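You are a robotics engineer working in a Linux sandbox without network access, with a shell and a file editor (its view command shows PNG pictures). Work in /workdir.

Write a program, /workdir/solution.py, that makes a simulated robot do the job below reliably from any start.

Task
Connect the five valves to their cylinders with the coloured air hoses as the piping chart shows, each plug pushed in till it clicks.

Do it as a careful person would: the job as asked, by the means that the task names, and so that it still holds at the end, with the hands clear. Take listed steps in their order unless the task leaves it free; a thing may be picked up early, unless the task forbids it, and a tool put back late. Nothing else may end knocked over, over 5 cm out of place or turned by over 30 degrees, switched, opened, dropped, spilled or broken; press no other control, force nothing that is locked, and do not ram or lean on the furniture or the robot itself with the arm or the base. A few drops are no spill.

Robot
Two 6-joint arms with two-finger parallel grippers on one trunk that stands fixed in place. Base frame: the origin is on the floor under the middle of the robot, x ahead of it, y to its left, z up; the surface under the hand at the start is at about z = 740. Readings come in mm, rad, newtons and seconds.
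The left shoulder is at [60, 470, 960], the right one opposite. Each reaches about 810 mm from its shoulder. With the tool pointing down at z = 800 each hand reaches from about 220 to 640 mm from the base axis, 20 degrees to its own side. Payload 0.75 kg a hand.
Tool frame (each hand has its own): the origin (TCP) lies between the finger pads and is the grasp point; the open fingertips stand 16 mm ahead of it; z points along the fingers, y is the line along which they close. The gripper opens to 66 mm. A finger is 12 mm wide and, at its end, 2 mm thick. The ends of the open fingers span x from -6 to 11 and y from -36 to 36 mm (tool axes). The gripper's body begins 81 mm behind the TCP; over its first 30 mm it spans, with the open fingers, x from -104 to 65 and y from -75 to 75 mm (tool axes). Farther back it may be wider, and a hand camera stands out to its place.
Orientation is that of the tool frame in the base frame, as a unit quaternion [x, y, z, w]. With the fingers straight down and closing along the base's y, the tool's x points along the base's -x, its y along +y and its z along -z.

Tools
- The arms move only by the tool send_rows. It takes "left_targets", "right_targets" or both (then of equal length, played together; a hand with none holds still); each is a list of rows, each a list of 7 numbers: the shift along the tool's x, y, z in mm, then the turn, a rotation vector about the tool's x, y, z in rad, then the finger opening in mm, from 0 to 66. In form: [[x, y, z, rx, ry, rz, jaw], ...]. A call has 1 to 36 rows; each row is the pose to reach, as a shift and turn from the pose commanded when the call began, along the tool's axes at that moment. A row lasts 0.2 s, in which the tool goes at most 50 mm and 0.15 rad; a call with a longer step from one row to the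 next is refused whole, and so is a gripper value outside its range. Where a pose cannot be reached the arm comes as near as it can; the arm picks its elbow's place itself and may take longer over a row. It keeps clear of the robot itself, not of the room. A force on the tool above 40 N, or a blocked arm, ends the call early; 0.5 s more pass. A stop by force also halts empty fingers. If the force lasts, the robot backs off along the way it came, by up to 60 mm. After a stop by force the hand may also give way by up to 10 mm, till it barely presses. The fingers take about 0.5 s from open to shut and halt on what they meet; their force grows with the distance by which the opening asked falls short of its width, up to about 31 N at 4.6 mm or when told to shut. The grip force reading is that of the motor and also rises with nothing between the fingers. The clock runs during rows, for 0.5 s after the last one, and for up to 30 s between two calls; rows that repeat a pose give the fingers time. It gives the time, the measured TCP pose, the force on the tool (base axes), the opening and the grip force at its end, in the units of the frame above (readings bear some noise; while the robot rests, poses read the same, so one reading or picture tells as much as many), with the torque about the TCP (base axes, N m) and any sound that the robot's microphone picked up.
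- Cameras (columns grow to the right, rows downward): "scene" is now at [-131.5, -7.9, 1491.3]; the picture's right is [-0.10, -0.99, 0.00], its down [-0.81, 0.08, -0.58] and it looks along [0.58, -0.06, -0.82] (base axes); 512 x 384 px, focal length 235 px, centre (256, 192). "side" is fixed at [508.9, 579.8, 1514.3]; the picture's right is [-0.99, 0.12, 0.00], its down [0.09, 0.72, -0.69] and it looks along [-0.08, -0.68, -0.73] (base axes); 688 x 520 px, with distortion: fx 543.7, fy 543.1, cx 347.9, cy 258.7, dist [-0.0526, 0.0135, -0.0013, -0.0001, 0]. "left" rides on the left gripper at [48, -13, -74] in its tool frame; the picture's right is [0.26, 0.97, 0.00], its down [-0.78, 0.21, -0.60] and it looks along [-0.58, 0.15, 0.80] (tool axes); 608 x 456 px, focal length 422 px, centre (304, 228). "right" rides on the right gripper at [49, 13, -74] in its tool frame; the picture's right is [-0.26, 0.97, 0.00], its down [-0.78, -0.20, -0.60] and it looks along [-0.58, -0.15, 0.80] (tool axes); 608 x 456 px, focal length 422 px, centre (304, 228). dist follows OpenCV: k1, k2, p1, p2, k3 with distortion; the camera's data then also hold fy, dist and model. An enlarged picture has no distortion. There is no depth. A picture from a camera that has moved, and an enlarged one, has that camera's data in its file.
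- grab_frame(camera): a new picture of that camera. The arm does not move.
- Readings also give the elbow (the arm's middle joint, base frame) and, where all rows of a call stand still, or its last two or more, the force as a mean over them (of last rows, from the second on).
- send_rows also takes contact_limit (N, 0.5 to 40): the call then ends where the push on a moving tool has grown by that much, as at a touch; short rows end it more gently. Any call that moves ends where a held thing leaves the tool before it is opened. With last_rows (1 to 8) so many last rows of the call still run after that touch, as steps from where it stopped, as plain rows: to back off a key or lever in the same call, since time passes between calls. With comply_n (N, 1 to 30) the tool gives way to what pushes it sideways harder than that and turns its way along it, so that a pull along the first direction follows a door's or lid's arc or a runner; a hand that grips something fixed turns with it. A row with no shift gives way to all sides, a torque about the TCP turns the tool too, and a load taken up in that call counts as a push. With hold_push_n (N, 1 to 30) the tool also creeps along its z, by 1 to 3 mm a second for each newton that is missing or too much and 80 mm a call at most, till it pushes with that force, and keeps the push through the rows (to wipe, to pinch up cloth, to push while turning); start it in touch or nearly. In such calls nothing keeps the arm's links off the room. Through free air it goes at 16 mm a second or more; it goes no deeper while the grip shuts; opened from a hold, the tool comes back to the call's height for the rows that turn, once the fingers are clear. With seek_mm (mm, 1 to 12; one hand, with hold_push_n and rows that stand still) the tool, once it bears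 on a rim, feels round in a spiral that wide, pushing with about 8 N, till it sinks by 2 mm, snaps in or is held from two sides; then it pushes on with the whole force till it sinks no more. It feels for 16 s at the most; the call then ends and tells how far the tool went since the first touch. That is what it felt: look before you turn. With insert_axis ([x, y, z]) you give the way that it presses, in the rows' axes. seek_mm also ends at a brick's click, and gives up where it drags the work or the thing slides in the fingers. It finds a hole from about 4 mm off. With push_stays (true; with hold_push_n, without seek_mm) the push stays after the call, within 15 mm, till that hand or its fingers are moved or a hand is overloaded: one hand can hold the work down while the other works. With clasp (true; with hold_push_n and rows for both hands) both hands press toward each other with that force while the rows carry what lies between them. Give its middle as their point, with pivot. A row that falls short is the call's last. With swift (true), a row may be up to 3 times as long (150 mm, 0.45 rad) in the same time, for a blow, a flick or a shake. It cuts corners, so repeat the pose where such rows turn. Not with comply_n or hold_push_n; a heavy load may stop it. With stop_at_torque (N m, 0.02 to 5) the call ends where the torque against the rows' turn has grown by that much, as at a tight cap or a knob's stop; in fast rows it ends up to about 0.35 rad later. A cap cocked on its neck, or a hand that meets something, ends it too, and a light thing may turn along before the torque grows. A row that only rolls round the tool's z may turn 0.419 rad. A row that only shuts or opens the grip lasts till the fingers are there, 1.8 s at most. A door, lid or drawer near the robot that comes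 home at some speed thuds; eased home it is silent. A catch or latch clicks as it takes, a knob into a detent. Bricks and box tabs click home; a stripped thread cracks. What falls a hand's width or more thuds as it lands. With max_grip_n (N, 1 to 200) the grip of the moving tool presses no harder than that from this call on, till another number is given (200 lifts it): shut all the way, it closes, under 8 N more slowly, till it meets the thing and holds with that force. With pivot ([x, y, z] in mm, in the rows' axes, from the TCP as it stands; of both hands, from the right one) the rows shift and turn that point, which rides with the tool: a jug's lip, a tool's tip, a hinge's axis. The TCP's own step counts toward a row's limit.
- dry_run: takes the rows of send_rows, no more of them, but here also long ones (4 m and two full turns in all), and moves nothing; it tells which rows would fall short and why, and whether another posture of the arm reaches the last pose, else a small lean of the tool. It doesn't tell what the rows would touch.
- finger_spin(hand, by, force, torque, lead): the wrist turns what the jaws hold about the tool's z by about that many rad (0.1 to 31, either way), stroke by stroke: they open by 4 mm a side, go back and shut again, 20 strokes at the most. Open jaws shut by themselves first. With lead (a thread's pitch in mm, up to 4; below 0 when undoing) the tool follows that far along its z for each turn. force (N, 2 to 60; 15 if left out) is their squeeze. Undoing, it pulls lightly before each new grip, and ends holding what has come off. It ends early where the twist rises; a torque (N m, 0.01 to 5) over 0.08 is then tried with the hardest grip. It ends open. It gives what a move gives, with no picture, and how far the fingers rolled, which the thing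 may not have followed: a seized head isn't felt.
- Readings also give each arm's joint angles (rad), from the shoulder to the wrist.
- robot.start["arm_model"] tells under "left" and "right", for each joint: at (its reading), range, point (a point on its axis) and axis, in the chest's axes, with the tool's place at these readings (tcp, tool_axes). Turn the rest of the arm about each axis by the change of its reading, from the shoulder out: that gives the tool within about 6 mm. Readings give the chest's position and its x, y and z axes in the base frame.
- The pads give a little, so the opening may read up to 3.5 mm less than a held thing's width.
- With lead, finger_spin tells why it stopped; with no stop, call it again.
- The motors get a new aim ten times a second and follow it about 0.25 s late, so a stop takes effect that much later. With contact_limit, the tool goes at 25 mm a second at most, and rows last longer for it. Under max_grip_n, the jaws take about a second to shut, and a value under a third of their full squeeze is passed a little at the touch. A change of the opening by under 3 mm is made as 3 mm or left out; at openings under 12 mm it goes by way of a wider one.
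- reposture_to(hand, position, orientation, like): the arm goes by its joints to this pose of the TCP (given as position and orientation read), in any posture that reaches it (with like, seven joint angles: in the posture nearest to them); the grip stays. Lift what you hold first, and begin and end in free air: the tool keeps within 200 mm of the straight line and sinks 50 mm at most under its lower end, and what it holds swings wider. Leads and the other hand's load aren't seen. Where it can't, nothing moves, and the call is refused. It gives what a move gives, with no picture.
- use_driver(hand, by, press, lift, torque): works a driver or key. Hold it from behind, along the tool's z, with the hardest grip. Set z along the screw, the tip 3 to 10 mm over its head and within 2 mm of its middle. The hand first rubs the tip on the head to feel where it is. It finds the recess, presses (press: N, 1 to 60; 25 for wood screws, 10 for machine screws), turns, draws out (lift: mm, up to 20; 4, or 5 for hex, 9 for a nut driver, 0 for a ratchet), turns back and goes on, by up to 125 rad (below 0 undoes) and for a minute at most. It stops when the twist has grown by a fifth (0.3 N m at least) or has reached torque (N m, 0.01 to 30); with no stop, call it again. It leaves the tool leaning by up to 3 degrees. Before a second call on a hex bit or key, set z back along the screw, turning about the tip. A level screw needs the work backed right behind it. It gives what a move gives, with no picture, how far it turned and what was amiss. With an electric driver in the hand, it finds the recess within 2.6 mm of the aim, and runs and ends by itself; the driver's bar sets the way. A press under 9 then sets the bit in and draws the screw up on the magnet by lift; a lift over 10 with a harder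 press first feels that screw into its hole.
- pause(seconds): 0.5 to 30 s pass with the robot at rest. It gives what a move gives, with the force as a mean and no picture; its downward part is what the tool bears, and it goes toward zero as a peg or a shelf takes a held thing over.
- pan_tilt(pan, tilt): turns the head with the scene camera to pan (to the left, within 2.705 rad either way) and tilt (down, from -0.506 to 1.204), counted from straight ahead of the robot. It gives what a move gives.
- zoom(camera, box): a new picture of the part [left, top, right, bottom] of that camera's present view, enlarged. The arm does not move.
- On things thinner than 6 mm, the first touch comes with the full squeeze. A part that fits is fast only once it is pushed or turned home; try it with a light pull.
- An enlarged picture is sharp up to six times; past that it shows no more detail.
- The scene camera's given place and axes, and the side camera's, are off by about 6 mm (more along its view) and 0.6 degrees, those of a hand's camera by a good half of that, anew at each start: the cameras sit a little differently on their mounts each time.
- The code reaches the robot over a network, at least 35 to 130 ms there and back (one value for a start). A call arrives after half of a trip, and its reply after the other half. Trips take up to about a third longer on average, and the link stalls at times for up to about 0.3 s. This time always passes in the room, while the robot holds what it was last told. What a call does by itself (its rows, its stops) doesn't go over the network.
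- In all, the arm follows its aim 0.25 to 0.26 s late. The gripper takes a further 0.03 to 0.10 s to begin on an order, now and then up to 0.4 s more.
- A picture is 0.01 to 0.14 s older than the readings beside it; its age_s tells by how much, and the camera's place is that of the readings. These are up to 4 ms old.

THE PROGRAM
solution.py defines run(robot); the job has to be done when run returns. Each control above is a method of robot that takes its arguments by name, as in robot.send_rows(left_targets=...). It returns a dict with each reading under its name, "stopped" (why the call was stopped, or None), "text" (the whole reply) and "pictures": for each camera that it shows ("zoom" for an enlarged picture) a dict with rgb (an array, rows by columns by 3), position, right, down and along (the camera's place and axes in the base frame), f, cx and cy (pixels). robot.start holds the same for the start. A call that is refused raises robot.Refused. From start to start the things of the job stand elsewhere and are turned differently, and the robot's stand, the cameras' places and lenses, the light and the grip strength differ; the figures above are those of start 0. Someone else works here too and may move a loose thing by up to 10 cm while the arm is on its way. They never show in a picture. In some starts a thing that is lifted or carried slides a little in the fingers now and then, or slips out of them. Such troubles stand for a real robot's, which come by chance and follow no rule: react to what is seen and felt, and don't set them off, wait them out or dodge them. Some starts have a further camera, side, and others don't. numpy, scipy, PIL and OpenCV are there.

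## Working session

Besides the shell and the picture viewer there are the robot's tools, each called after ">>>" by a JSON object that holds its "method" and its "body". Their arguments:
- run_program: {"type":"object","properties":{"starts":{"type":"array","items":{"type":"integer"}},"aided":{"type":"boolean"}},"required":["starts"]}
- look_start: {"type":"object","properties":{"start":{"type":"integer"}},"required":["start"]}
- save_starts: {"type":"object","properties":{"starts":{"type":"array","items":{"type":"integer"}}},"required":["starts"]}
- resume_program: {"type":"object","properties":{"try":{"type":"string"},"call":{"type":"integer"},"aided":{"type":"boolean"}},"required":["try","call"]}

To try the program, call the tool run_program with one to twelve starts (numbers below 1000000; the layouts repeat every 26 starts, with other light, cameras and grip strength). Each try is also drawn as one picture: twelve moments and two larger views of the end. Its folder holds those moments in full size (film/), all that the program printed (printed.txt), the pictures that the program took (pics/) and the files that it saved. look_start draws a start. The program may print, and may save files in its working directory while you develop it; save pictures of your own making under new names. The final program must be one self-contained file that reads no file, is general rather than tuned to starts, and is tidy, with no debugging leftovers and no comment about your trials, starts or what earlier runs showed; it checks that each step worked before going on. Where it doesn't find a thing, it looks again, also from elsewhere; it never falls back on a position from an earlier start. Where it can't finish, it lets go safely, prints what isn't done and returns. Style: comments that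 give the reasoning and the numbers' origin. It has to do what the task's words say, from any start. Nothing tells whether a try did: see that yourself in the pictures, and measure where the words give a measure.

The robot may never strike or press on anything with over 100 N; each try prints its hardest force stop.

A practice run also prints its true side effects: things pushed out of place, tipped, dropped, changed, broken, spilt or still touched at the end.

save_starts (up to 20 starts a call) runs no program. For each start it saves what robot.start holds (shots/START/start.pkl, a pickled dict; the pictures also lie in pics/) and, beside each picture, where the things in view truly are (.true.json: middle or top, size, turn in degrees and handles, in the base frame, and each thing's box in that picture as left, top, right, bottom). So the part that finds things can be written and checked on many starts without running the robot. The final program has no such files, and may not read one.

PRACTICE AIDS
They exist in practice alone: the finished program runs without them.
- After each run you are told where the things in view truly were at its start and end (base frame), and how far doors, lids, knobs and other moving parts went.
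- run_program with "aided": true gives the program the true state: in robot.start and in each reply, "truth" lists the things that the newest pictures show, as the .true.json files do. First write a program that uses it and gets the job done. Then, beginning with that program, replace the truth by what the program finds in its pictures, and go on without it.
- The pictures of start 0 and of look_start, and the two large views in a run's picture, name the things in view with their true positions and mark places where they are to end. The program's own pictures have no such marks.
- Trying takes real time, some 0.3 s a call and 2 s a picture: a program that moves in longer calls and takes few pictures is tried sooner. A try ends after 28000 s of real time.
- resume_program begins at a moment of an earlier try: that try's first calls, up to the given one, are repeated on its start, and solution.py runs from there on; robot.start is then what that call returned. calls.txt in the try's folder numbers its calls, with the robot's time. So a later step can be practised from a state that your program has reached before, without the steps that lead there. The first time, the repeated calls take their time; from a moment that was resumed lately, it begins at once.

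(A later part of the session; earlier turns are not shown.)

```bash
cd /workdir && sed -n 420,470p src/p7_job.py; cat src/p6_plan.py
```

```text
            if len(self.survey.plugs[colour]) > loose and not self.survey.shows_plug(port, colour):
                self.seated.discard(port)

    def work(self):
        for hand in self.hands:
            hand.reposture(self.parking(hand))
        if not self.look_round():
            raise Setback('the rack or the chart cannot be made out')
        for hand in self.hands:
            if not self.calibrate(hand):
                raise Setback('the %s hand does not see the rack' % hand.side)
        # Ten plugs take about fifteen steps; four times as many leave room for bad luck.
        for _ in range(60):
            self.check_ports()
            if len(self.seated) == len(PORTS):
                return
            step = self.next_step()
            if step:
                self.carry_out(step)
            elif not self.look_round():
                raise Setback('no loose plug can be seen or reached')
        self.check_ports()


def cheapest(steps):
    return min(filter(None, steps), key=lambda step: step.cost, default=None)


def next_try(misses):
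    """The likeliest place of the bore (y, z), given where the tip has met the face."""
    places = np.mgrid[-4:4.1:.25, -4:4.1:.25].reshape(2, -1).T
    odds = (1 + (places ** 2).sum(1) / 1.5) ** -2
    for miss in misses:
        odds *= 1 - .85 * np.exp(-(((places - miss) ** 2).sum(1) / .9) ** 2)
    return places[cv2.GaussianBlur(odds.reshape(33, 33), (0, 0), 2).argmax()]


def run(robot):
    job = Job(robot)
    try:
        job.work()
    except Setback as setback:
        print('Stopped: %s' % setback)
    empty = [name for port, name in enumerate(PORTS) if port not in job.seated]
    print('Not connected: ' + ', '.join(empty) if empty else 'All ten plugs have clicked into their ports.')


# ---------------------------------------------------------------- keeping clear, and choosing grips

# Leant this far, the housing on the gripper's back stays in front of the cylinders' heads,
# and the camera looks at the port from just above the plug.
LEAN = 40 * DEG
OPENING = 27.  # leaves 5 mm beside the sleeve, and passes between seated plugs


def skin(xs, ys, zs, pitch=14):
    """Points over a box."""
    axes = [np.linspace(a, b, int(abs(b - a) / pitch) + 2) for a, b in (xs, ys, zs)]
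    grid = np.stack(np.meshgrid(*axes, indexing='ij'), -1)
    inner = np.zeros(grid.shape[:3], bool)
    inner[1:-1, 1:-1, 1:-1] = True
    return grid[~inner]


# The gripper in the tool's axes: rail, motor and wrist, housing, camera; and one finger, y from its pad.
BODY = np.vstack([skin((-28, 28), (-75, 75), (-81, -108)), skin((-32, 32), (-38, 38), (-108, -270), 22),
                  skin((-105, -28), (-22, 22), (-97, -138)), skin((38, 65), (-25, 25), (-72, -98))])
DIGIT = np.vstack([FINGER[:3] + (FINGER[[5, 4, 3]] - FINGER[:3]) * share for share in np.arange(0, 1.1, .25)]
                  + [skin((-24, 28), (0, 36), (-45, -81), 18)])


def gripper_points(gap):
    finger = DIGIT + gap / 2 * Y
    return np.vstack([finger, finger * (1, -1, 1), BODY])


def rack_clearance(points):
    outside = np.maximum(np.maximum(RACK_BOXES[:, 0] - points[:, None], points[:, None] - RACK_BOXES[:, 1]), 0)
    return np.sqrt((outside ** 2).sum(-1).min())


def clearance(hand, T, gap, survey):
    """The gripper's least distance from the rack, from foreign things and from the robot's own base plate."""
    points = apply(T, gripper_points(gap))
    base = apply(hand.rack, points)
    plate = np.maximum(base[:, 0] - 160, base[:, 2] - 840).min()
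    near = points[points[:, 0] > -40]
    return min(rack_clearance(near) if len(near) else 40, survey.clearance(points), plate)


def level(plug):
    """A plug's frame without its roll."""
    return frame(spin(Z, heading(plug)) @ spin(Y, -np.arcsin(np.clip(plug[2, 0], -1, 1))), plug[:3, 3])


class Grip:
    """A way to hold a plug by its sleeve: the tool's lean and roll, facing the tip or (backward) the hose."""

    def __init__(self, lean, roll, backward=False):
        self.lean, self.roll, self.backward = lean, roll, backward
        # The pads reach past the sleeve's axis until the lower fingertip is at the bench.
        down = np.array([np.sin(lean), 0, np.cos(lean)])
        past = (8 - 7 * abs(np.sin(roll))) / np.cos(roll)
        tip, along = np.array([4.1, 0, 14.5]), np.array([.1, 0, 1])  # the pad's middle line
        touch = tip + along * ((FINGER[:3] @ down).max() - past - tip @ down) / (along @ down)
        R = tool_turn(np.pi * backward, lean, roll)
        self.tool = frame(R, GRIP * X - R @ touch)  # in the plug's frame

    def poses(self, plug):
        """Where the tool looks from afar, where it looks from just above, and where it grips."""
        T = level(plug) @ self.tool
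        back = -spin(Z, heading(plug) + np.pi * self.backward)[:, 0] * (.3 + self.lean)
        return shifted(T, 62 * back + 55 * Z), shifted(T, 11 * back + 22 * Z), T

    def cost(self, hand, plug, survey, spare=0.):
        """How awkward this grip is here, or None if it cannot be had; `spare` asks for more room."""
        poses = self.poses(plug)
        room = min(hand.room(T) for T in poses[::-2])
        if room < .04 + spare / 100:
            return None
        clear = min(clearance(hand, T, OPENING, survey) for T in poses[::-2])
        if clear < 5 + spare:
            return None
        return abs(self.roll) / DEG + 5 * self.backward + 200 * max(0, .15 - room) + 2 * max(0, 14 - clear)


PLUGGING_GRIPS = [Grip(LEAN, roll * DEG) for roll in (0, -12, 12, -24, 24)]
MOVING_GRIPS = [Grip(lean * DEG, roll * DEG, backward) for roll in (0, -18, 18, -36, 36)
                for backward in (False, True) for lean in (20, 40, 0)]
# A bare hose is only 6 mm high, so both fingertips have to come down flat on the bench.
HOSE_GRIPS = [Grip(lean * DEG, 0, backward) for lean in (0, 15) for backward in (False, True)]


def best_grip(grips, hand, plug, survey, spare=0.):
    """(cost, grip), or None."""
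    best = None
    for grip in grips:
        cost = grip.cost(hand, plug, survey, spare)
        if cost is not None and (best is None or cost < best[0]):
            best = cost, grip
            if cost < 6:
                break
    return best


def unrolled(held):
    """A held plug's frame (in the tool's) rolled so that its y lies along the tool's."""
    z = unit(np.cross(held[:3, 0], Y))
    return frame(np.c_[held[:3, 0], np.cross(z, held[:3, 0]), z], held[:3, 3])


def centred(held):
    """A held plug's frame as the pads leave it: midway between them, and parallel to them."""
    axis = unit(held[:3, 0] * (1, 0, 1))
    return frame(np.c_[axis, Y, np.cross(axis, Y)], held[:3, 3] * (1, 0, 1))


def offering(held, tip, roll):
    """The tool's pose that holds the plug along X with its tip at a point."""
    return frame(spin(X, roll), np.asarray(tip) - TIP * X) @ inverse(unrolled(held))


def port_roll(hand, held, port):
    """(cost, roll): the least roll about the port's axis at which the arm can push a held plug home."""
    best = None
    for roll in np.array([0, -8, 8, -16, 16, -24, 24, -32, 32]) * DEG:
        first, home = (offering(held, (x, PORT_Y[port], 0), roll) for x in (-55, 14))
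        room = min(hand.room(first), hand.room(home))
        clear = rack_clearance(apply(home, gripper_points(OPENING)))
        if room > .04 and clear > 2:
            cost = abs(roll) / DEG + 300 * max(0, .16 - room) + 3 * max(0, 10 - clear)
            best = min(best or (cost, roll), (cost, roll))
    return best


def route(hand, waypoints):
    """Joint angles along straight lines through poses, bending the line where it is hard to follow."""
    angles, start = [], hand.pose()
    for goal in waypoints:
        way = numbers(inverse(start) @ goal)
        count = int(max(np.linalg.norm(way[:3]) / 75, np.linalg.norm(way[3:]) / .35)) + 1
        line = [hand.angles(between(start, goal, (i + 1) / count)) for i in range(count)]
        if hand.arm.room(line[-1]) < -.02:
            return None
        angles += [q for q in line[:-1] if hand.arm.room(q) > .08] + line[-1:]
        start = goal
    return angles


def route_clearance(hand, angles, survey, gap, loaded):
    """The least clearance on the way, leaving out the first 15 mm, where the tool is known to be free."""
    least, last, start = 99., hand.q, hand.pose()[:3, 3]
    for q in angles:
        count = int(abs(q - last).max() / .07) + 1
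        for i in range(count):
            T = hand.pose(last + (q - last) * (i + 1) / count)
            if np.linalg.norm(T[:3, 3] - start) > 15:
                points = apply(T, np.vstack([gripper_points(gap)[::3], loaded]))
                least = min(least, clearance(hand, T, gap, survey), points[:, 2].min() - BENCH - 10,
                            rack_clearance(points[-len(loaded):]))
        last = q
    return least


def travel(hand, goal, survey, height, held=None, pace=1.):
    """Goes to a pose at no less than a height on the way, and higher or farther from the rack if need be."""
    start = hand.pose()
    loaded = np.zeros((1, 3)) if held is None else apply(held, [[TIP, 0, 0], [0, 0, 0]])
    gap = max(hand.gap, hand.jaw)
    wanted = min(14., clearance(hand, goal, gap, survey) - 3, clearance(hand, start, gap, survey))
    best = None
    for rise, back in ((0, 0), (0, -100), (50, -100), (50, -160), (130, -120), (130, -200), (220, -150)):
        raised = [frame(T[:3, :3], (min(T[0, 3], back), T[1, 3], max(T[2, 3], height + rise))) for T in (start, goal)]
        stops = [T for T, end in zip(raised, (start, goal)) if abs(T - end).max() > 8 and hand.room(T) > 0]
        angles = route(hand, stops + [goal])
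        if angles is None:
            break
        clear = route_clearance(hand, angles, survey, gap, loaded)
        if best is None or clear > best[0]:
            best = clear, angles
        if clear >= wanted:
            break
    if best is None or best[0] < min(3., wanted):
        raise Setback('no clear way')
    hand.follow(best[1], pace)
```

```bash
cd /workdir && cat src/p4_scene.py; cat src/dev.py
```

```text
# ---------------------------------------------------------------- the head camera

def top_view(views, to_camera, xs, ys, z):
    """The pictures laid on a level plane, rows along X and columns along Y, and which one shows each place."""
    grid = np.stack(np.meshgrid(xs, ys, [z], indexing='ij'), -1)[:, :, 0]
    points = apply(to_camera, grid)
    pixels = [view.pixels(points) for view in views]
    margins = np.array([view.margin(uv) for view, uv in zip(views, pixels)])
    source = np.where(margins.max(0) > 1, margins.argmax(0), -1)
    image = np.zeros(grid.shape, np.float32)
    for i, (view, uv) in enumerate(zip(views, pixels)):
        image[source == i] = sample(view.rgb, uv)[source == i]
    return image, source


def locate_rack(views, bench_z):
    """The rack's pose in the base frame and the head camera's in the rack's, or None."""
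    camera, height = views[0].pose, bench_z - BENCH
    xs, ys = np.arange(330., 760), np.arange(-650., 600)
    image, _ = top_view(views, inverse(camera), xs, ys, height)
    r, g, b = cv2.split(np.log(image + 10))
    brass = np.clip(np.minimum(r, g) - b - .2, 0, .4)
    # A ring is brass with none above, below or beside it, which a yellow hose cannot mimic.
    spot = cv2.blur(brass, (15, 15))
    around = [np.roll(spot, k, axis) for axis in (0, 1) for k in (-20, 20)]
    spot = np.clip(spot - np.max(around, 0), 0, .12)
    guesses = []
    for yaw in np.arange(-20, 20.1, 1) * DEG:
        votes = sum(np.roll(spot, np.round([y * np.sin(yaw), -y * np.cos(yaw)]).astype(int), (0, 1)) for y in PORT_Y)
        i, j = np.unravel_index(votes.argmax(), votes.shape)
        guesses.append((votes.max(), yaw, xs[i], ys[j]))
    _, yaw, x, y = max(guesses)
    rough = frame(spin(Z, yaw), (x, y, height))
    # The rack stands level on the bench; the camera is off by some 6 mm and 0.6 degrees.
    place = lambda e: rough @ nudge([e[6], e[7], 0, 0, 0, e[8]])
    prior = np.diag(np.array([6, 6, 10, .6 * DEG, .6 * DEG, .6 * DEG, 30, 30, 5 * DEG]) ** 2)
    fit = Fit(views, rack_edges, lambda e: nudge(e[:6]) @ inverse(camera) @ place(e), prior, [6, 4, 3, 2, 2])
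    return (place(fit.x), inverse(fit.pose)) if fit.share > .6 else None


def zoom_tiles(robot, whole, corners):
    """Enlarged pictures, side by side and overlapping, that cover some points of the base frame."""
    uv = whole.pixels(apply(inverse(whole.pose), corners))
    low, high = np.maximum(uv.min(0), 0), np.minimum(uv.max(0), whole.size)
    height = high[1] - low[1]
    width = min(height * 4 / 3, high[0] - low[0])
    count = int(np.ceil((high[0] - low[0] - 20) / (width - 20)))
    boxes = [[left, low[1], left + width, high[1]] for left in np.linspace(low[0], high[0] - width, count)]
    return [zoom(robot, 'scene', b) for b in boxes]


def grab(robot, camera):
    return View(robot.grab_frame(camera=camera)['pictures'][camera])


def zoom(robot, camera, edges):
    return View(robot.zoom(camera=camera, box=[int(round(e)) for e in edges])['pictures']['zoom'])


def sheets(view, column):
    """Boxes round the upper part of the sheets of warm white paper in a picture, those near a column first."""
    r, g, b = cv2.split(np.log(view.rgb + 10))
    bright = np.minimum(g, b) > np.percentile(g, 95) - .45
    warmth = r - b - np.percentile((r - b)[bright], 25)
    found = []
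    for rank, mask in enumerate([bright & (warmth > level) for level in (.07, .11, .04)]
                                + [g > np.percentile(g, 95) - .15]):
        mask = cv2.morphologyEx(np.uint8(mask), cv2.MORPH_OPEN, np.ones((2, 2)))
        for outline in cv2.findContours(mask, cv2.RETR_EXTERNAL, cv2.CHAIN_APPROX_SIMPLE)[0]:
            x, y, w, h = cv2.boundingRect(outline)
            if 60 < min(w, h) and max(w, h) < 220:
                edges = np.clip([x - 5, y - 3, x + w + 5, y + (w + 10) * .75 - 3], 0, np.tile(view.size, 2))
                found.append((abs(x + w / 2 - column) > w, rank, tuple(edges)))
    return [edges for _, _, edges in sorted(found)]


# The shares of red, green and blue that each of the chart's inks takes from the paper.
INKS = {'red': (.2, .75, .72), 'blue': (.77, .6, .15), 'yellow': (.08, .22, .8), 'green': (.8, .4, .62),
        'black': (.82, .8, .78)}


def read_chart(view):
    """The hose colour for each port, or None.

    The chart draws the ten parts as a row of boxes in the order in which they stand on the rack,
    and each hose as a line of its colour that hangs from two boxes. A cut just under the boxes
    therefore meets ten thin strokes; all cuts that do so vote.
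    """
    paper = cv2.blur(cv2.dilate(view.rgb, np.ones((41, 41))), (41, 41))
    ink = 1 - view.rgb / (paper + 1)
    inks = np.array([unit(share) for share in INKS.values()])
    columns, votes = np.arange(view.size[0]), collections.Counter()
    for slope, row in itertools.product(np.arange(-.2, .21, .02), range(0, view.size[1], 3)):
        cut = ink[np.clip(row + slope * (columns - columns.mean()), 0, view.size[1] - 1).astype(int), columns]
        flips = np.flatnonzero(np.diff(np.r_[0, cut.max(1) > .45, 0])).reshape(-1, 2)
        strokes = [cut[a:b].mean(0) for a, b in flips if 1 < b - a < 13 and cut[a:b].max() > .55]
        if len(strokes) == len(PORTS):
            colours = tuple(list(INKS)[(inks @ stroke).argmax()] for stroke in strokes)
            if len({colours[port] for port in VALVES}) == 5 and all(colours.count(c) == 2 for c in INKS):
                votes[colours] += 1
    colours, count = max(votes.items(), key=lambda vote: vote[1], default=(None, 0))
    return colours if count >= max(3, .7 * votes.total()) else None


class Survey:
    """What lies on the bench now, from the head camera's pictures; `camera` is its pose in the rack's frame."""

    XS, YS = np.arange(-400., 60, 2), np.arange(-600., 560, 2)

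    def __init__(self, views, camera):
        self.views, self.T = views, inverse(camera)
        self.image, source = top_view(views, self.T, self.XS, self.YS, LYING)
        self.grid = np.stack(np.meshgrid(self.XS, self.YS, [LYING], indexing='ij'), -1)[:, :, 0]
        self.bench = np.median(self.image[(source >= 0) & (abs(self.grid[..., 0] + 120) < 100)
                                          & (abs(self.grid[..., 1]) < 350)], 0)
        self.map_bench(source >= 0)
        self.lines = {colour: self.trace(colour) for colour in COLOURS}
        self.plugs = {colour: self.find(colour) for colour in COLOURS}

    def map_bench(self, seen):
        """Tells open bench, with whatever thin things lie on it, from bulky things and the void round it."""
        r, g, b = cv2.split(np.log((self.image + 10) / (self.bench + 10)))
        green = seen & (abs(g - r) < .14) & (abs(g - b) < .14)
        likes = likeness(self.image, self.bench)
        # Hoses and plugs are under 25 mm thick, and side by side they are still not one colour.
        disc = cv2.getStructuringElement(cv2.MORPH_ELLIPSE, (13, 13))
        thick = lambda mask: cv2.morphologyEx(np.uint8(mask), cv2.MORPH_OPEN, disc) > 0
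        self.hoses = {c: (like > .5) & ~thick(like > .5) for c, like in likes.items()}
        bulky = thick(~green & ~np.any(list(self.hoses.values()), 0))
        self.open = ~bulky & (self.grid[..., 0] < 0)
        for c in COLOURS:
            self.hoses[c] &= (cv2.erode(np.uint8(~bulky), np.ones((3, 3))) > 0) & (self.grid[..., 0] < -2)
        rack = (self.grid[..., 0] > -14) & (self.grid[..., 1] > -400) & (self.grid[..., 1] < 340)
        self.foreign = cv2.distanceTransform(np.uint8(~bulky | rack), cv2.DIST_L2, 3) * 2
        self.right_end = self.YS[(green & self.open).sum(0) > 10].min()

    def value(self, image, points):
        """A map's values at points of the rack's frame."""
        uv = np.stack([points[..., 1] - self.YS[0], points[..., 0] - self.XS[0]], -1) / 2 + .5
        return sample(np.float32(image), uv)

    def trace(self, colour):
        """The middle line of what shows of a hose, as points 5 mm apart; it may pass under other hoses."""
        grown = lambda colours, size: cv2.dilate(np.uint8(sum(self.hoses[c] for c in colours)), np.ones((size, size))) > 0
        own = self.hoses[colour] & (self.foreign > 12)
        if colour == 'black':  # the shaded side of any hose looks black
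            own &= ~grown(set(COLOURS) - {colour}, 5)
        _, labels, stats, _ = cv2.connectedComponentsWithStats(np.uint8(own))
        ways = grown(COLOURS, 5)
        points, areas = self.grid[ways], (stats[labels, cv2.CC_STAT_AREA] * own)[ways]
        if not (areas > 40).any():
            return np.zeros((0, 3))
        tree, own, end = KDTree(points), areas > 8, areas.argmax()
        graph = tree.sparse_distance_matrix(tree, 3, output_type='coo_matrix').multiply(np.where(own, 1, 12)).tocsr()
        # The place farthest along the hose from any of its points is an end, and from there the other end.
        for _ in range(2):
            cost, before = dijkstra(graph, indices=end, return_predecessors=True)
            gains = np.linalg.norm(points - points[np.maximum(before, 0)], axis=1) * np.where(own, 1, -.4)
            gone = np.zeros(len(points))
            for i in np.argsort(cost)[1:np.isfinite(cost).sum()]:
                gone[i] = gone[before[i]] + gains[i]
            end = gone.argmax()
        path = [end]
        while before[path[-1]] >= 0:
            path.append(before[path[-1]])
        line = np.array([np.average(points[near], 0, own[near] + .01) for near in tree.query_ball_point(points[path], 9)])
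        along = np.r_[0, np.linalg.norm(np.diff(line, axis=0), axis=1).cumsum()]
        return np.array([np.interp(np.arange(0, along[-1] + 1, 5), along, values) for values in line.T]).T

    def find(self, colour):
        """The loose plugs of a colour, best first; one that shows less clearly counts only at an end of its hose."""
        core = (cv2.blur(np.float32(self.hoses[colour]), (5, 5)) > .7) & (self.foreign > 18) & (self.grid[..., 0] < -18)
        plugs = []
        for view in self.views:
            like = likeness(view.rgb, self.bench)[colour]
            for score, plug in find_plugs(view, self.T, like, self.grid[core], np.arange(0, 360, 6) * DEG):
                margin = view.margin(view.pixels(apply(self.T @ plug, [[-40, 0, 0], [25, 0, 0]]))).min()
                plugs.append((score + min(margin, 0) / 50, plug))
        kept = []
        for score, plug in sorted(plugs, key=lambda found: -found[0]):
            sleeve = apply(plug, GRIP * X)
            line = self.lines[colour]
            at_end = len(line) and np.linalg.norm(line[[0, -1]] - plug[:3, 3], axis=1).min() < 28
            if score > 1.25 - .25 * at_end and all(np.linalg.norm(sleeve - apply(k, GRIP * X)) > 22 for k in kept):
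                kept.append(plug)
        return kept

    def shows_plug(self, port, colour):
        """Whether a port holds a sleeve of the colour."""
        points = apply(self.T @ seat(port), np.mgrid[-20:-3:2, -3:4:3, 0:1].reshape(3, -1).T)
        view = max(self.views, key=lambda view: view.margin(view.pixels(points)).min())
        return likeness(sample(view.rgb, view.pixels(points)), self.bench)[colour].mean() > .25

    def clearance(self, points):
        """The least distance of points from the foreign things on the bench and from the bench's right end.

        Such things are taken to be up to 70 mm high and to fill all that they cover in the picture.
        """
        low = points[points[:, 2] < BENCH + 70]
        eye = inverse(self.T)[:3, 3]
        shadows = eye + (low - eye) * ((LYING - eye[2]) / (low[:, 2:] - eye[2]))
        return min(self.value(self.foreign, shadows).min() if len(low) else 99, points[:, 1].min() - self.right_end)

    def crowding(self, plug, colours):
        """From 0 to 1 as hoses of these colours come within 21 to 12 mm of where the fingers grip."""
        others = apply(inverse(plug), np.vstack([self.lines[c] for c in colours] + [1000 * Z])) - GRIP * X
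        others[:, 0] = np.maximum(abs(others[:, 0]) - 5, 0) * 2
        return np.clip((21 - np.linalg.norm(others, axis=1).min()) / 9, 0, 1)


# ================= DEV LOGGING (not part of the final program)
import pickle, time, traceback, os
np.set_printoptions(precision=1, suppress=True, linewidth=220)
LOG = []; T0 = time.time(); STATE = dict(n=0, truth=None, t=0, k=0, out=[])
def say(*a):
    STATE['out'].append('[%d %.0fs] ' % (STATE['n'], STATE['t']) + ' '.join(str(x) for x in a))
class Spy:
    def __init__(s, robot): s.r = robot; s.start = robot.start; s.Refused = robot.Refused
    def __getattr__(s, name):
        def call(**k):
            r = getattr(s.r, name)(**k); STATE['n'] += 1; STATE['t'] = r.get('time_s', STATE['t'])
            if r.get('truth'): STATE['truth'] = r['truth']
            if r['stopped']: say('STOPPED', r['stopped'][:200])
            for l in r['text'].split('\n'):
                if 'heard' in l: say(l)
            return r
        return call
def _img(view, k=1):
    im = (255 * (np.clip(view.rgb[..., ::-1], 0, 255) / 255.) ** .7).astype('uint8')
    return cv2.resize(im, None, fx=k, fy=k, interpolation=cv2.INTER_CUBIC)
def _draw(view, model, T, im, k=1):
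    E, uv, n, sc = project_edges(view, model(inverse(T)[:3, 3]), T)
    if len(E):
        d, f = find_edges(view, E, uv, n, 2); good = f & (abs(d) < 2.5 * np.hypot(E[ACCURACY] * sc, .25))
        for p, g in zip(uv, good): cv2.circle(im, tuple(int(v * 16) for v in p * k - .5), 12, (255, 255, 0) if g else (0, 0, 255), -1, cv2.LINE_AA, 4)
def _save(tag, im, flip=True):
    im = np.ascontiguousarray(im[::-1, ::-1]) if flip else im
    cv2.imwrite('d%04d_%s.jpg' % (STATE['n'], tag), im, [1, 88])
def _patch(owner, name, after=None, before=None):
    old = getattr(owner, name) if owner else globals()[name]
    def new(*a, **k):
        if before: before(*a, **k)
        out = old(*a, **k)
        if after: after(out, *a, **k)
        return out
    setattr(owner, name, new) if owner else globals().__setitem__(name, new)
def _true(colour, near, hand):
    best = None
    for t in STATE['truth'] or []:
        if t['name'] == colour + ' hose plug':
            p = apply(inverse(hand.rack @ nudge(hand.errors[8:14])), t['centre'])
            if best is None or np.linalg.norm(p - near) < np.linalg.norm(best - near): best = p
    return None if best is None else best - near
_lastfit = {}
def _fit_plug(fit, view, colour, T, prior, search=True):
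    _lastfit['plug'] = (view, colour, fit, view.hidden.copy())
    if search: say('    search share %.2f x' % fit.share, fit.x[:3], fit.x[3:] / DEG)
    LOG.append(dict(kind='plugfit', n=STATE['n'], colour=colour, T=T, prior=prior, search=search, pose=fit.pose, share=fit.share, f=view.f))
_patch(None, 'fit_plug', _fit_plug)
def _plugpic(im=None, T=None):
    view, colour, fit, hidden = _lastfit['plug']; h, view.hidden = view.hidden, hidden
    im = _img(view) if im is None else im
    _draw(view, lambda e: plug_edges(e, colour), fit.pose if T is None else T, im); view.hidden = h
    return im
def _desc(T): return '%s yaw %.0f pitch %.1f' % (T[:3, 3], heading(T) / DEG, np.arcsin(T[2, 0]) / DEG)
_old_spot = Job.spot
def _spot(hand, step, expected, doubt):
    plug = _old_spot(hand, step, expected, doubt)
    if plug is None: say(' spot NONE')
    else: say(' spot', _desc(plug), 'moved', plug[:3, 3] - expected[:3, 3])
    if not step.bare: _save('spot', _plugpic())
    return plug
Job.spot = staticmethod(_spot)
def _hose(F, view, colour, T):
    im = _img(view)
    for G, c in ((T, (0, 0, 255)), (F, (255, 255, 0))):
        if G is not None: cv2.polylines(im, [view.pixels(apply(G, [[GRIP - 18, 0, -5], [GRIP + 18, 0, -5]])).astype(int)], False, c, 1)
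    _save('spot', im)
_patch(None, 'find_hose', _hose)
def _held(held): return 'held %s lean %.1f skew %.1f' % (apply(held, GRIP * X), np.arctan2(held[2, 0], -held[0, 0]) / DEG, np.arcsin(held[1, 0]) / DEG)
_patch(Job, 'take', lambda out, job, s: say(' took gap', s.hand.gap, _held(s.hand.held)), lambda job, s: say('TAKE', s.hand.side, s.colour, PORTS[s.port], _desc(s.handle), 'lean %.0f roll %.0f' % (s.grip.lean / DEG, s.grip.roll / DEG), 'back' * s.grip.backward, 'BARE' * bool(s.bare), 'crowd %.2f' % job.crowding(s.colour, s.handle)))
_patch(Job, 'lay_down', None, lambda job, hand, grip, place: (STATE.pop('port', None), say('LAY', _desc(place))))
def _feel(out, job, hand, view, colour, search):
    if 'felt' not in STATE: say(' felt', _held(hand.held), 'share %.2f' % hand.clarity); _save('took', _plugpic(None, hand.mount @ hand.held)); STATE['felt'] = 1
_patch(Job, 'feel', _feel)
def _sight(out, hand, view, y, wide=0):
    im = _img(view); _draw(view, rack_edges, hand.to_camera(), im); _lastfit['rack'] = im
    if wide: say(' sight', hand.side, out is not None, numbers(hand.fix)[:3], numbers(hand.fix)[3:] / DEG); _save('cal', im)
_patch(Hand, 'sight_rack', _sight)
def _align(out, job, hand, colour, port, search=False, wide=0):
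    P = hand.pose() @ hand.held; at = frame(p=PORT_Y[port] * Y); fx = numbers(inverse(at) @ hand.fix @ at)
    say('  align tip', job.tip(hand, port), 'dir %.1f %.1f' % (heading(P) / DEG, np.arcsin(P[2, 0]) / DEG), _held(hand.held), 'share %.2f' % _lastfit['plug'][2].share, 'rack', out is not None, 'fix', fx[:3], fx[3:] / DEG)
    _save('align', _plugpic(_lastfit['rack'], hand.mount @ hand.held)); STATE['port'] = port
_patch(Job, 'align', _align)
_patch(Job, 'plug_in', lambda *a: say('SEATED'), lambda job, hand, colour, port: (say('PLUG', colour, PORTS[port], np.round((port_roll(hand, hand.held, port) or (0, 0))[1] / DEG)), STATE.pop('port', None), STATE.pop('felt', None)))
_patch(Job, 'push', lambda out, job, hand, port, *a: say('  push', job.robot.clicks > len(job.seated), 'f', STATE.get('lastf'), 'depth %.1f' % job.tip(hand, port)[0], 'lag0 %.0f' % (1e3 * (hand.aim - hand.q)[0])), lambda job, hand, port, *a: say('  touch', job.tip(hand, port)))
_patch(Hand, 'press', None, lambda hand, T, lead, force, at: STATE.update(force=force[0], lastf=force[0]))
def _sent(out, hand, aims):
    LOG.append(dict(kind='move', n=STATE['n'], side=hand.side, q=hand.q, aim=hand.aim, pose=hand.pose(), gap=hand.gap, F=hand.reply[hand.side + '_wrist_force']))
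    if 'port' in STATE and hand.held is not None:
        P = hand.pose() @ hand.held
        say('     tip', Job.tip(hand, STATE['port']), 'dir %.1f %.1f' % (heading(P) / DEG, np.arcsin(P[2, 0]) / DEG), 'f', STATE.pop('force', ''), 'F', np.array(hand.reply[hand.side + '_wrist_force']), 'lag', np.round((hand.aim - hand.q) * 1e3).astype(int))
_patch(Hand, 'send', _sent)
def _survey(out, S, views, camera):
    STATE.pop('port', None)
    im = (255 * (S.image[..., ::-1] / 255) ** .75).astype('uint8')
    cv2.drawContours(im, cv2.findContours(np.uint8(S.open), cv2.RETR_LIST, cv2.CHAIN_APPROX_NONE)[0], -1, (255, 0, 255), 1)
    px = lambda p: (int((p[1] - S.YS[0]) / 2), int((p[0] - S.XS[0]) / 2))
    for c, l in S.lines.items():
        if len(l): [cv2.circle(im, px(p), 4, (255, 255, 255), 1) for p in l[[0, -1]]]
    for c, l in S.plugs.items():
        for F in l: cv2.arrowedLine(im, px(F[:3, 3]), px(apply(F, [50, 0, 0])), (255, 255, 255), 1)
    _save('survey', im); LOG.append(dict(kind='survey', n=STATE['n'], camera=camera, count=len(views), truth=STATE['truth']))
_patch(Survey, '__init__', _survey)
_print = print
def print(*a): say('PRINT', *a)
def run(robot):
    job = Job(Spy(robot))
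    try:
        if 'RESUME' in globals(): RESUME(job)
        job.work()
    except Exception: say(traceback.format_exc()); _print(traceback.format_exc()[-500:])
    _print('seated', len(job.seated), 'steps', job.tries.total(), 'cpu %.0f' % time.process_time(), 'real %.0f' % (time.time() - T0))
    open('dev.txt', 'w').write('\n'.join(STATE['out']) + '\n')
    pickle.dump(dict(log=LOG, colours=job.colours, hands=[dict(side=h.side, rack=h.rack, mount=h.mount, errors=h.errors) for h in job.hands]), open('log.pkl', 'wb'))
```

```bash
cd /workdir && cat src/p5_hand.py; sed -n 1,100p src/p3_models.py
```

```text
# ---------------------------------------------------------------- one arm with its camera

# The joints' springs (N m per rad, shoulder to wrist), from how far they yield to a known push.
STIFFNESS = np.array([69., 240, 240, 23, 100, 9])
# How far the true arm may lie from the motors' reading: joint zeros (degrees), sag of the two weak
# wrist joints (rad per N m), the rack's place as the head camera gave it, and the tool's seat.
DOUBT = np.r_[np.array([1, .5, .4, 3.5, 2, 2.5]) * DEG, .02, .015,
              8, 6, 3, np.array([.1, .1, .4]) * DEG, 1, 1, 1.5, np.full(3, .35 * DEG)]


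class Setback(Exception):
    """A step did not work out; the job goes on from a new look at the bench."""


class Link:
    """The robot's controls. A refusal becomes a Setback, and a click counts whichever call reports it."""

    def __init__(self, robot):
        self.robot, self.start, self.clicks = robot, robot.start, 0

    def __getattr__(self, control):
        def call(**arguments):
            try:
                reply = getattr(self.robot, control)(**arguments)
            except self.robot.Refused as refusal:
                raise Setback(str(refusal))
            self.clicks += any(sound in str(reply.get('heard')) for sound in ('snap', 'click'))
            return reply
        return call


def tool_turn(yaw, lean, roll=0.):
    """The tool pointing down, leant forward, rolled about that forward line and turned to a heading."""
    return spin(Z, yaw) @ spin(X, roll) @ spin(Y, -lean) @ np.diag([-1., 1, -1])


class Hand:
    """Moves one arm in the rack's frame, allowing for its slack, its sag and its false readings."""

    def __init__(self, robot, side):
        self.robot, self.side = robot, side
        self.sign = 1 if side == 'left' else -1
        self.arm = Arm(robot.start, side)
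        self.read(robot.start)
        self.aim, self.jaw = self.q.copy(), 66.
        self.rack = np.eye(4)
        self.mount = None  # tool to camera
        self.held, self.clarity = None, 0  # a held plug's pose in the tool's frame, and how well it showed
        self.errors, self.sightings = np.zeros(len(DOUBT)), []
        self.forget()

    def read(self, reply):
        self.reply = reply
        self.q = np.array(reply[self.side + '_joint angles'], float)[Arm.JOINTS]
        # The angles come rounded to a milliradian, which is 0.7 mm; the tool's place is read finer.
        at = self.arm.pose(self.q)[:3, 3]
        self.q[:3] += np.linalg.solve(self.arm.jacobian(self.q, at)[:3, :3], reply[self.side + '_position'] - at)
        self.gap = reply[self.side + '_finger_gap']

    # ---- where the tool truly is

    def modelled(self, q, errors, load):
        true = q + errors[:6] + np.r_[0, 0, 0, errors[6:8], 0] * load
        return inverse(self.rack @ nudge(errors[8:14])) @ self.arm.pose(true) @ nudge(errors[14:])

    def pose(self, q=None):
        q = self.q if q is None else q
        return inverse(self.fix) @ self.modelled(q, self.errors, self.arm.load(q))

    def angles(self, T):
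        """The readings at which the tool has a pose; None out of reach."""
        e = self.errors
        q = self.arm.angles(self.rack @ nudge(e[8:14]) @ self.fix @ T @ inverse(nudge(e[14:])))
        return None if q is None else q - e[:6] - np.r_[0, 0, 0, e[6:8], 0] * self.arm.load(q - e[:6])

    def room(self, T):
        return self.arm.room(self.angles(T))

    def forget(self):
        """Drops the correction that held near the last place sighted."""
        self.fix, self.fix_cov, self.sighted_at = np.eye(4), spread(2.5, .6), None

    # ---- looking

    def look(self):
        return grab(self.robot, self.side)

    def hide_fingers(self, view, sides=(-1, 1), grow=4):
        for side in sides:
            view.hide(apply(self.mount, finger_hull(self.gap, side)), grow)

    def to_camera(self):
        return self.mount @ inverse(self.pose())

    def find_mount(self, views):
        """Places the camera on the gripper by the open fingers' outline; it is 2 to 4 mm off as given."""
        read = frame(Rotation.from_quat(self.reply[self.side + '_orientation']).as_matrix(),
                     self.reply[self.side + '_position'])
        given, edges = inverse(views[-1].pose) @ read, finger_edges(self.gap)
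        guesses = [Matcher(view, 34, 2).best(edges, given)[1] * 95 / view.f for view in views]  # the tips are 95 mm away
        fit = max((Fit(views, lambda eye: edges, lambda x: nudge(x) @ given, spread([3, 3, 4], .35),
                       [16, 10, 6, 3, 2], np.r_[guess, 0, 0, 0, 0]) for guess in guesses), key=lambda f: f.share)
        self.mount = fit.pose
        return fit.share > .55

    def sight_rack(self, view, y, wide=0):
        """Corrects the pose by the rack round the place y; `wide` (pixels) first searches that far."""
        at, T, here = frame(p=y * Y), self.to_camera(), self.pose()
        if wide:
            matcher, edges = Matcher(view, wide, 2), rack_edges(inverse(T)[:3, 3])
            rolled = [frame(spin(Z, roll)) @ T for roll in np.arange(-8, 9, 1.6) * DEG * wide / 80]
            (_, (du, dv)), T = max(((matcher.best(edges, T), T) for T in rolled), key=lambda match: match[0][0])
            T = nudge([0, 0, 0, -dv / view.f, du / view.f, 0]) @ T
            prior, reaches = spread(12, 3), [14, 10, 7, 5, 3, 2, 2]
        elif self.sighted_at is None:
            prior, reaches = self.fix_cov, [12, 8, 5, 3, 2, 2]
        else:
            # The readings hold to about a fiftieth of the way gone since.
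            gone = np.linalg.norm(here[:3, 3] - self.sighted_at)
            prior, reaches = self.fix_cov + spread(.3 + gone / 50, .08 + gone / 300), [6, 4, 2, 2]
        fit = Fit([view], rack_edges, lambda x: T @ at @ nudge(x) @ inverse(at), prior, reaches)
        if fit.share < .6 or fit.count < 25:
            return None
        self.fix = self.modelled(self.q, self.errors, self.arm.load(self.q)) @ inverse(self.mount) @ fit.pose
        self.fix_cov, self.sighted_at = fit.cov, self.pose()[:3, 3]
        # The arm's model is good to about 0.7 mm and 0.15 degrees at best.
        weight = np.linalg.inv(np.linalg.cholesky(
            np.linalg.inv(fit.info + np.linalg.inv(spread(30, 10))) + spread(.7, .15)))
        return self.q.copy(), self.arm.load(self.q), inverse(at) @ inverse(fit.pose) @ self.mount, at, weight

    def learn(self, sighting):
        """Fits the arm's errors to all the sightings of the rack so far."""
        self.sightings.append(sighting)

        def misses(u):
            return np.concatenate([u] + [weight @ numbers(seen @ inverse(self.modelled(q, u * DOUBT, load)) @ at)
                                         for q, load, seen, at, weight in self.sightings])

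        self.errors = DOUBT * least_squares(misses, self.errors / DOUBT, loss='soft_l1', f_scale=2, max_nfev=8).x
        self.forget()

    # ---- moving

    def slack(self, q):
        """The aim's lead over each joint as it moves down and up: sag under load, and friction.

        The friction is taken at four fifths of its size, so that a reversal errs on the short side.
        """
        load = self.arm.load(q)
        sag = -np.array([0, 2.15, 1.8, 10, 5.8, 0]) * load
        friction = np.array([2, 4.8, 2.7, 3.3, 4.3, 3.5]) + np.array([0, 1, 1.5, 6, 0, 0]) * abs(load)
        return (sag - .8 * friction) / 1000, (sag + .8 * friction) / 1000

    def send(self, aims):
        """Sends the motors through joint aims; raises Setback if the robot stops short."""
        aims = list(aims) + [aims[-1]]
        for first in range(0, len(aims), 36):
            origin = inverse(self.arm.pose(self.aim))
            rows = [[*map(float, numbers(origin @ self.arm.pose(aim))), float(self.jaw)] for aim in aims[first:first + 36]]
            self.read(self.robot.send_rows(**{self.side + '_targets': rows}))
            self.aim = aims[first:first + 36][-1]
            if self.reply['stopped']:
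                self.aim = self.q + np.mean(self.slack(self.q), 0)
                raise Setback(self.reply['stopped'])

    def follow(self, route, pace=1.):
        """Moves freely through joint angles, leading each joint by its slack in the way that it turns."""
        aims, q, lead = [], self.q, self.aim - self.q
        for goal in route:
            low, high = self.slack(goal)
            still = np.array([.3, .3, .3, 1.5, 1, 3]) / 1000  # turns that shift the tool by 0.2 mm or less
            lead = np.where(goal - q > still, high, np.where(goal - q < -still, low, np.clip(lead, low, high)))
            last = aims[-1] if aims else self.aim
            step = numbers(inverse(self.arm.pose(last)) @ self.arm.pose(goal + lead))
            count = int(max(np.linalg.norm(step[:3]) / 40, np.linalg.norm(step[3:]) / .12,
                            abs(goal + lead - last).max() / .15) / pace) + 1
            aims += [last + (goal + lead - last) * (i + 1) / count for i in range(count)]
            q = goal
        self.send(aims)
        self.aim = self.q + np.clip(self.aim - self.q, *self.slack(self.q))

    def step_to(self, T, pace=.5):
        """A short move through free air."""
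        q = self.angles(T)
        if self.arm.room(q) < -.02:
            raise Setback('out of reach')
        self.follow([q], pace)

    def glide(self, shift):
        """Shifts the aim without turning it.

        Small turns reach the motors in jumps of some 10 mrad, which throw the tool about by 2 mm;
        plain shifts that keep their direction are followed to 0.3 mm.
        """
        aim = self.arm.angles(shifted(self.arm.pose(self.aim), self.rack[:3, :3] @ shift))
        if self.arm.room(aim) < -.1:
            raise Setback('out of reach')
        self.send([aim])

    def press(self, T, lead, force, at):
        """Aims at a pose, plus the slack `lead`, plus what the joints' springs need for a force at a point."""
        q = self.angles(T)
        if q is None:
            raise Setback('out of reach')
        J = self.arm.jacobian(q, apply(self.arm.pose(q) @ inverse(T), at))
        aim = q + lead + J[:3].T @ (self.rack[:3, :3] @ force) / 1000 / STIFFNESS
        count = int(abs(aim - self.aim).max() / .04) + 2
        self.send([self.aim + (aim - self.aim) * (i + 1) / count for i in range(count)])

    def relax(self):
        """Takes off whatever force the aim holds."""
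        rest = self.q + np.mean(self.slack(self.q), 0)
        self.send([self.aim + (rest - self.aim) * share for share in (.34, .67, 1)])

    def set_jaw(self, opening):
        self.jaw = opening
        self.send([self.aim] * 2)

    def reposture(self, T):
        """Lets the robot find its own way to a pose of the base frame."""
        self.read(self.robot.reposture_to(hand=self.side, position=[float(v) for v in T[:3, 3]],
                                          orientation=Rotation.from_matrix(T[:3, :3]).as_quat().tolist()))
        self.aim = self.arm.angles(T)


# ---------------------------------------------------------------- the things of the job
# All places are in the rack's frame: its origin is the mouth of valve C's port, X goes into the
# ports, Y to the left and Z up. Sizes (mm) are the parts' own, measured in close-up pictures.

PORTS = ('LANE 1', 'LANE 2', 'VALVE A', 'VALVE B', 'VALVE C', 'VALVE D', 'VALVE E', 'LANE 3', 'LANE 4', 'LIFT')
VALVES = range(2, 7)
PORT_Y = np.array([235., 165, 84, 42, 0, -42, -84, -165, -230, -295])
BENCH = -39.3
BLOCK_X, BLOCK_HALF, BLOCK_FOOT = 4.85, 22.7, -31.85  # the block that bears a cylinder's port
CIRCLE = np.array([[0, np.cos(a), np.sin(a)] for a in np.arange(24) * np.pi / 12])


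def rack_edges(eye):
    """Brass rings, labels, blocks and the base plate's edge, as seen from a point."""
    edges, around = Edges(), np.cross(X, CIRCLE)

    def label(x, y, half, low, high, *rest):
        for k, z in ((-1, low), (1, high)):
            edges.line((x, y + k * half, low + 1), (x, y + k * half, high - 1), -k * Y, *rest)
            edges.line((x, y - half + 1, z), (x, y + half - 1, z), -k * Z, *rest)

    for port, y in enumerate(PORT_Y):
        facing = CIRCLE @ unit(eye - y * Y)
        # The brass ring's front rim, its rear rim (often lost in a glint), the grey lip and the bore.
        for x, radius, where, side, weights, accuracy in (
                (0, 8.87, facing < 0, -1, BRASS, .25), (2.64, 9.38, facing > .1, -1, BRASS, .35),
                (0, 4.32, facing < 2, 1, BRASS, .12), (0, 3.25, facing < 2, 1, BRIGHT, .15)):
            edges.add((x, y, 0) + radius * CIRCLE[where], around[where], side * CIRCLE[where], weights, accuracy, .12)
        if port in VALVES:
            label(7.97, y, 12.07, 22.88, 47.02, PAPER, .15, .1)
            continue
        shorter = 25 * (PORTS[port] == 'LIFT')
        label(BLOCK_X, y, 21.5, 112.7 - shorter, 131.1 - shorter, BRIGHT, .25, .2)
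        for k in (-1, 1):
            if k * (eye[1] - y) < BLOCK_HALF - 2:
                corner = np.array([BLOCK_X, y + k * BLOCK_HALF, 0])
                edges.line(corner + (BLOCK_FOOT + 2) * Z, corner + 16 * Z, k * Y, BRIGHT, .4, .1, pitch=4)
        edges.line((BLOCK_X, y - 20, BLOCK_FOOT), (BLOCK_X, y + 20, BLOCK_FOOT), -Z, BRIGHT, .4, .15, pitch=4)
    edges.line((4.17, -335, -39.65), (4.17, 270, -39.65), -Z, GREENISH, .4, .06, pitch=4)
    return edges.table()


# A finger's corners in the tool's axes, y counted outward from its pad: the tip's three corners,
# then the far ends of the edge that leads, of the back edge and of the ridge that faces the camera.
FINGER = np.array([[8.56, -.1, 15.03], [8.11, 1.4, 15.9], [-.32, -.3, 14.1],
                   [-16.62, 4.05, -25.93], [16.68, 18.02, -24.11], [20, 5.4, -39]])


def finger_corners(gap, side):
    return (FINGER + gap / 2 * Y) * [1, side, 1]


def finger_edges(gap):
    edges = Edges()
    for side in (-1, 1):
        heel, back, toe, leading, trailing, _ = finger_corners(gap, side)
        edges.line(heel, toe, Z, BRIGHT, .2, .25, pitch=1)
        edges.line(toe, leading, -X, BRIGHT, .2, .25, pitch=2)
        edges.line(back, trailing, X + side / 2 * Y, BRIGHT, .2, .25, pitch=2)
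    return edges.table()


def finger_hull(gap, side):
    """The finger with its edges drawn on to beyond the picture's border."""
    corners = finger_corners(gap, side)
    tips, ends = corners[[2, 1, 0]], corners[3:]
    return np.vstack([corners, ends + (ends - tips) * [[.9], [.9], [.3]], [[-30, side * 70, -45]]])


# A plug's frame has x toward the tip and its origin in the middle of its 45 mm. From the hose on it has
# a cone, the coloured sleeve by which it is gripped, a steel hexagon and the nipple.
REAR, SHOULDER, GRIP, HEX_REAR, HEX_FRONT, TIP = -22.5, -18.4, -8., 2.2, 9.2, 22.5
REAR_RADIUS, SLEEVE, HEX_RADIUS, NIPPLE = 5., 7.35, 8.5, 3.
LYING = BENCH + 8  # height of a lying plug's axis
HOSE_LENGTH = 453.  # between the plugs' middles
# Colour weights that rise from bench, steel or finger to the sleeve.
COLOURS = {'red': (1, -.6, -.4), 'blue': (-.5, -.5, 1), 'yellow': (.6, .4, -1), 'green': (-1.2, 1.5, -.3),
           'black': (0, -.7, -.3)}
PLUG_HULL = np.vstack([HEX_RADIUS * CIRCLE + x * X for x in (REAR, HEX_FRONT)])


def seat(port):
    """The frame of a plug that is home: its hexagon meets the port."""
    return frame(p=(-HEX_FRONT, PORT_Y[port], 0))


def plug_edges(eye, colour):
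    """Outline of the sleeve, the hexagon and, where it shows, the nipple, as seen from a point."""
    edges, tint, around = Edges(), COLOURS[colour], np.cross(X, CIRCLE)
    aside = np.hypot(eye[1], eye[2]) + 1e-6
    toward = eye * (0, 1, 1) / aside

    def flanks(first, narrow, last, wide, *rest):
        graze = (wide + (wide - narrow) * (eye[0] - last) / (last - first)) / aside
        for k in (-1, 1) if abs(graze) < .9 else ():
            out = graze * toward + k * np.sqrt(1 - graze ** 2) * np.cross(X, toward)
            edges.line(first * X + narrow * out, last * X + wide * out, -out, *rest, pitch=1.3)
```

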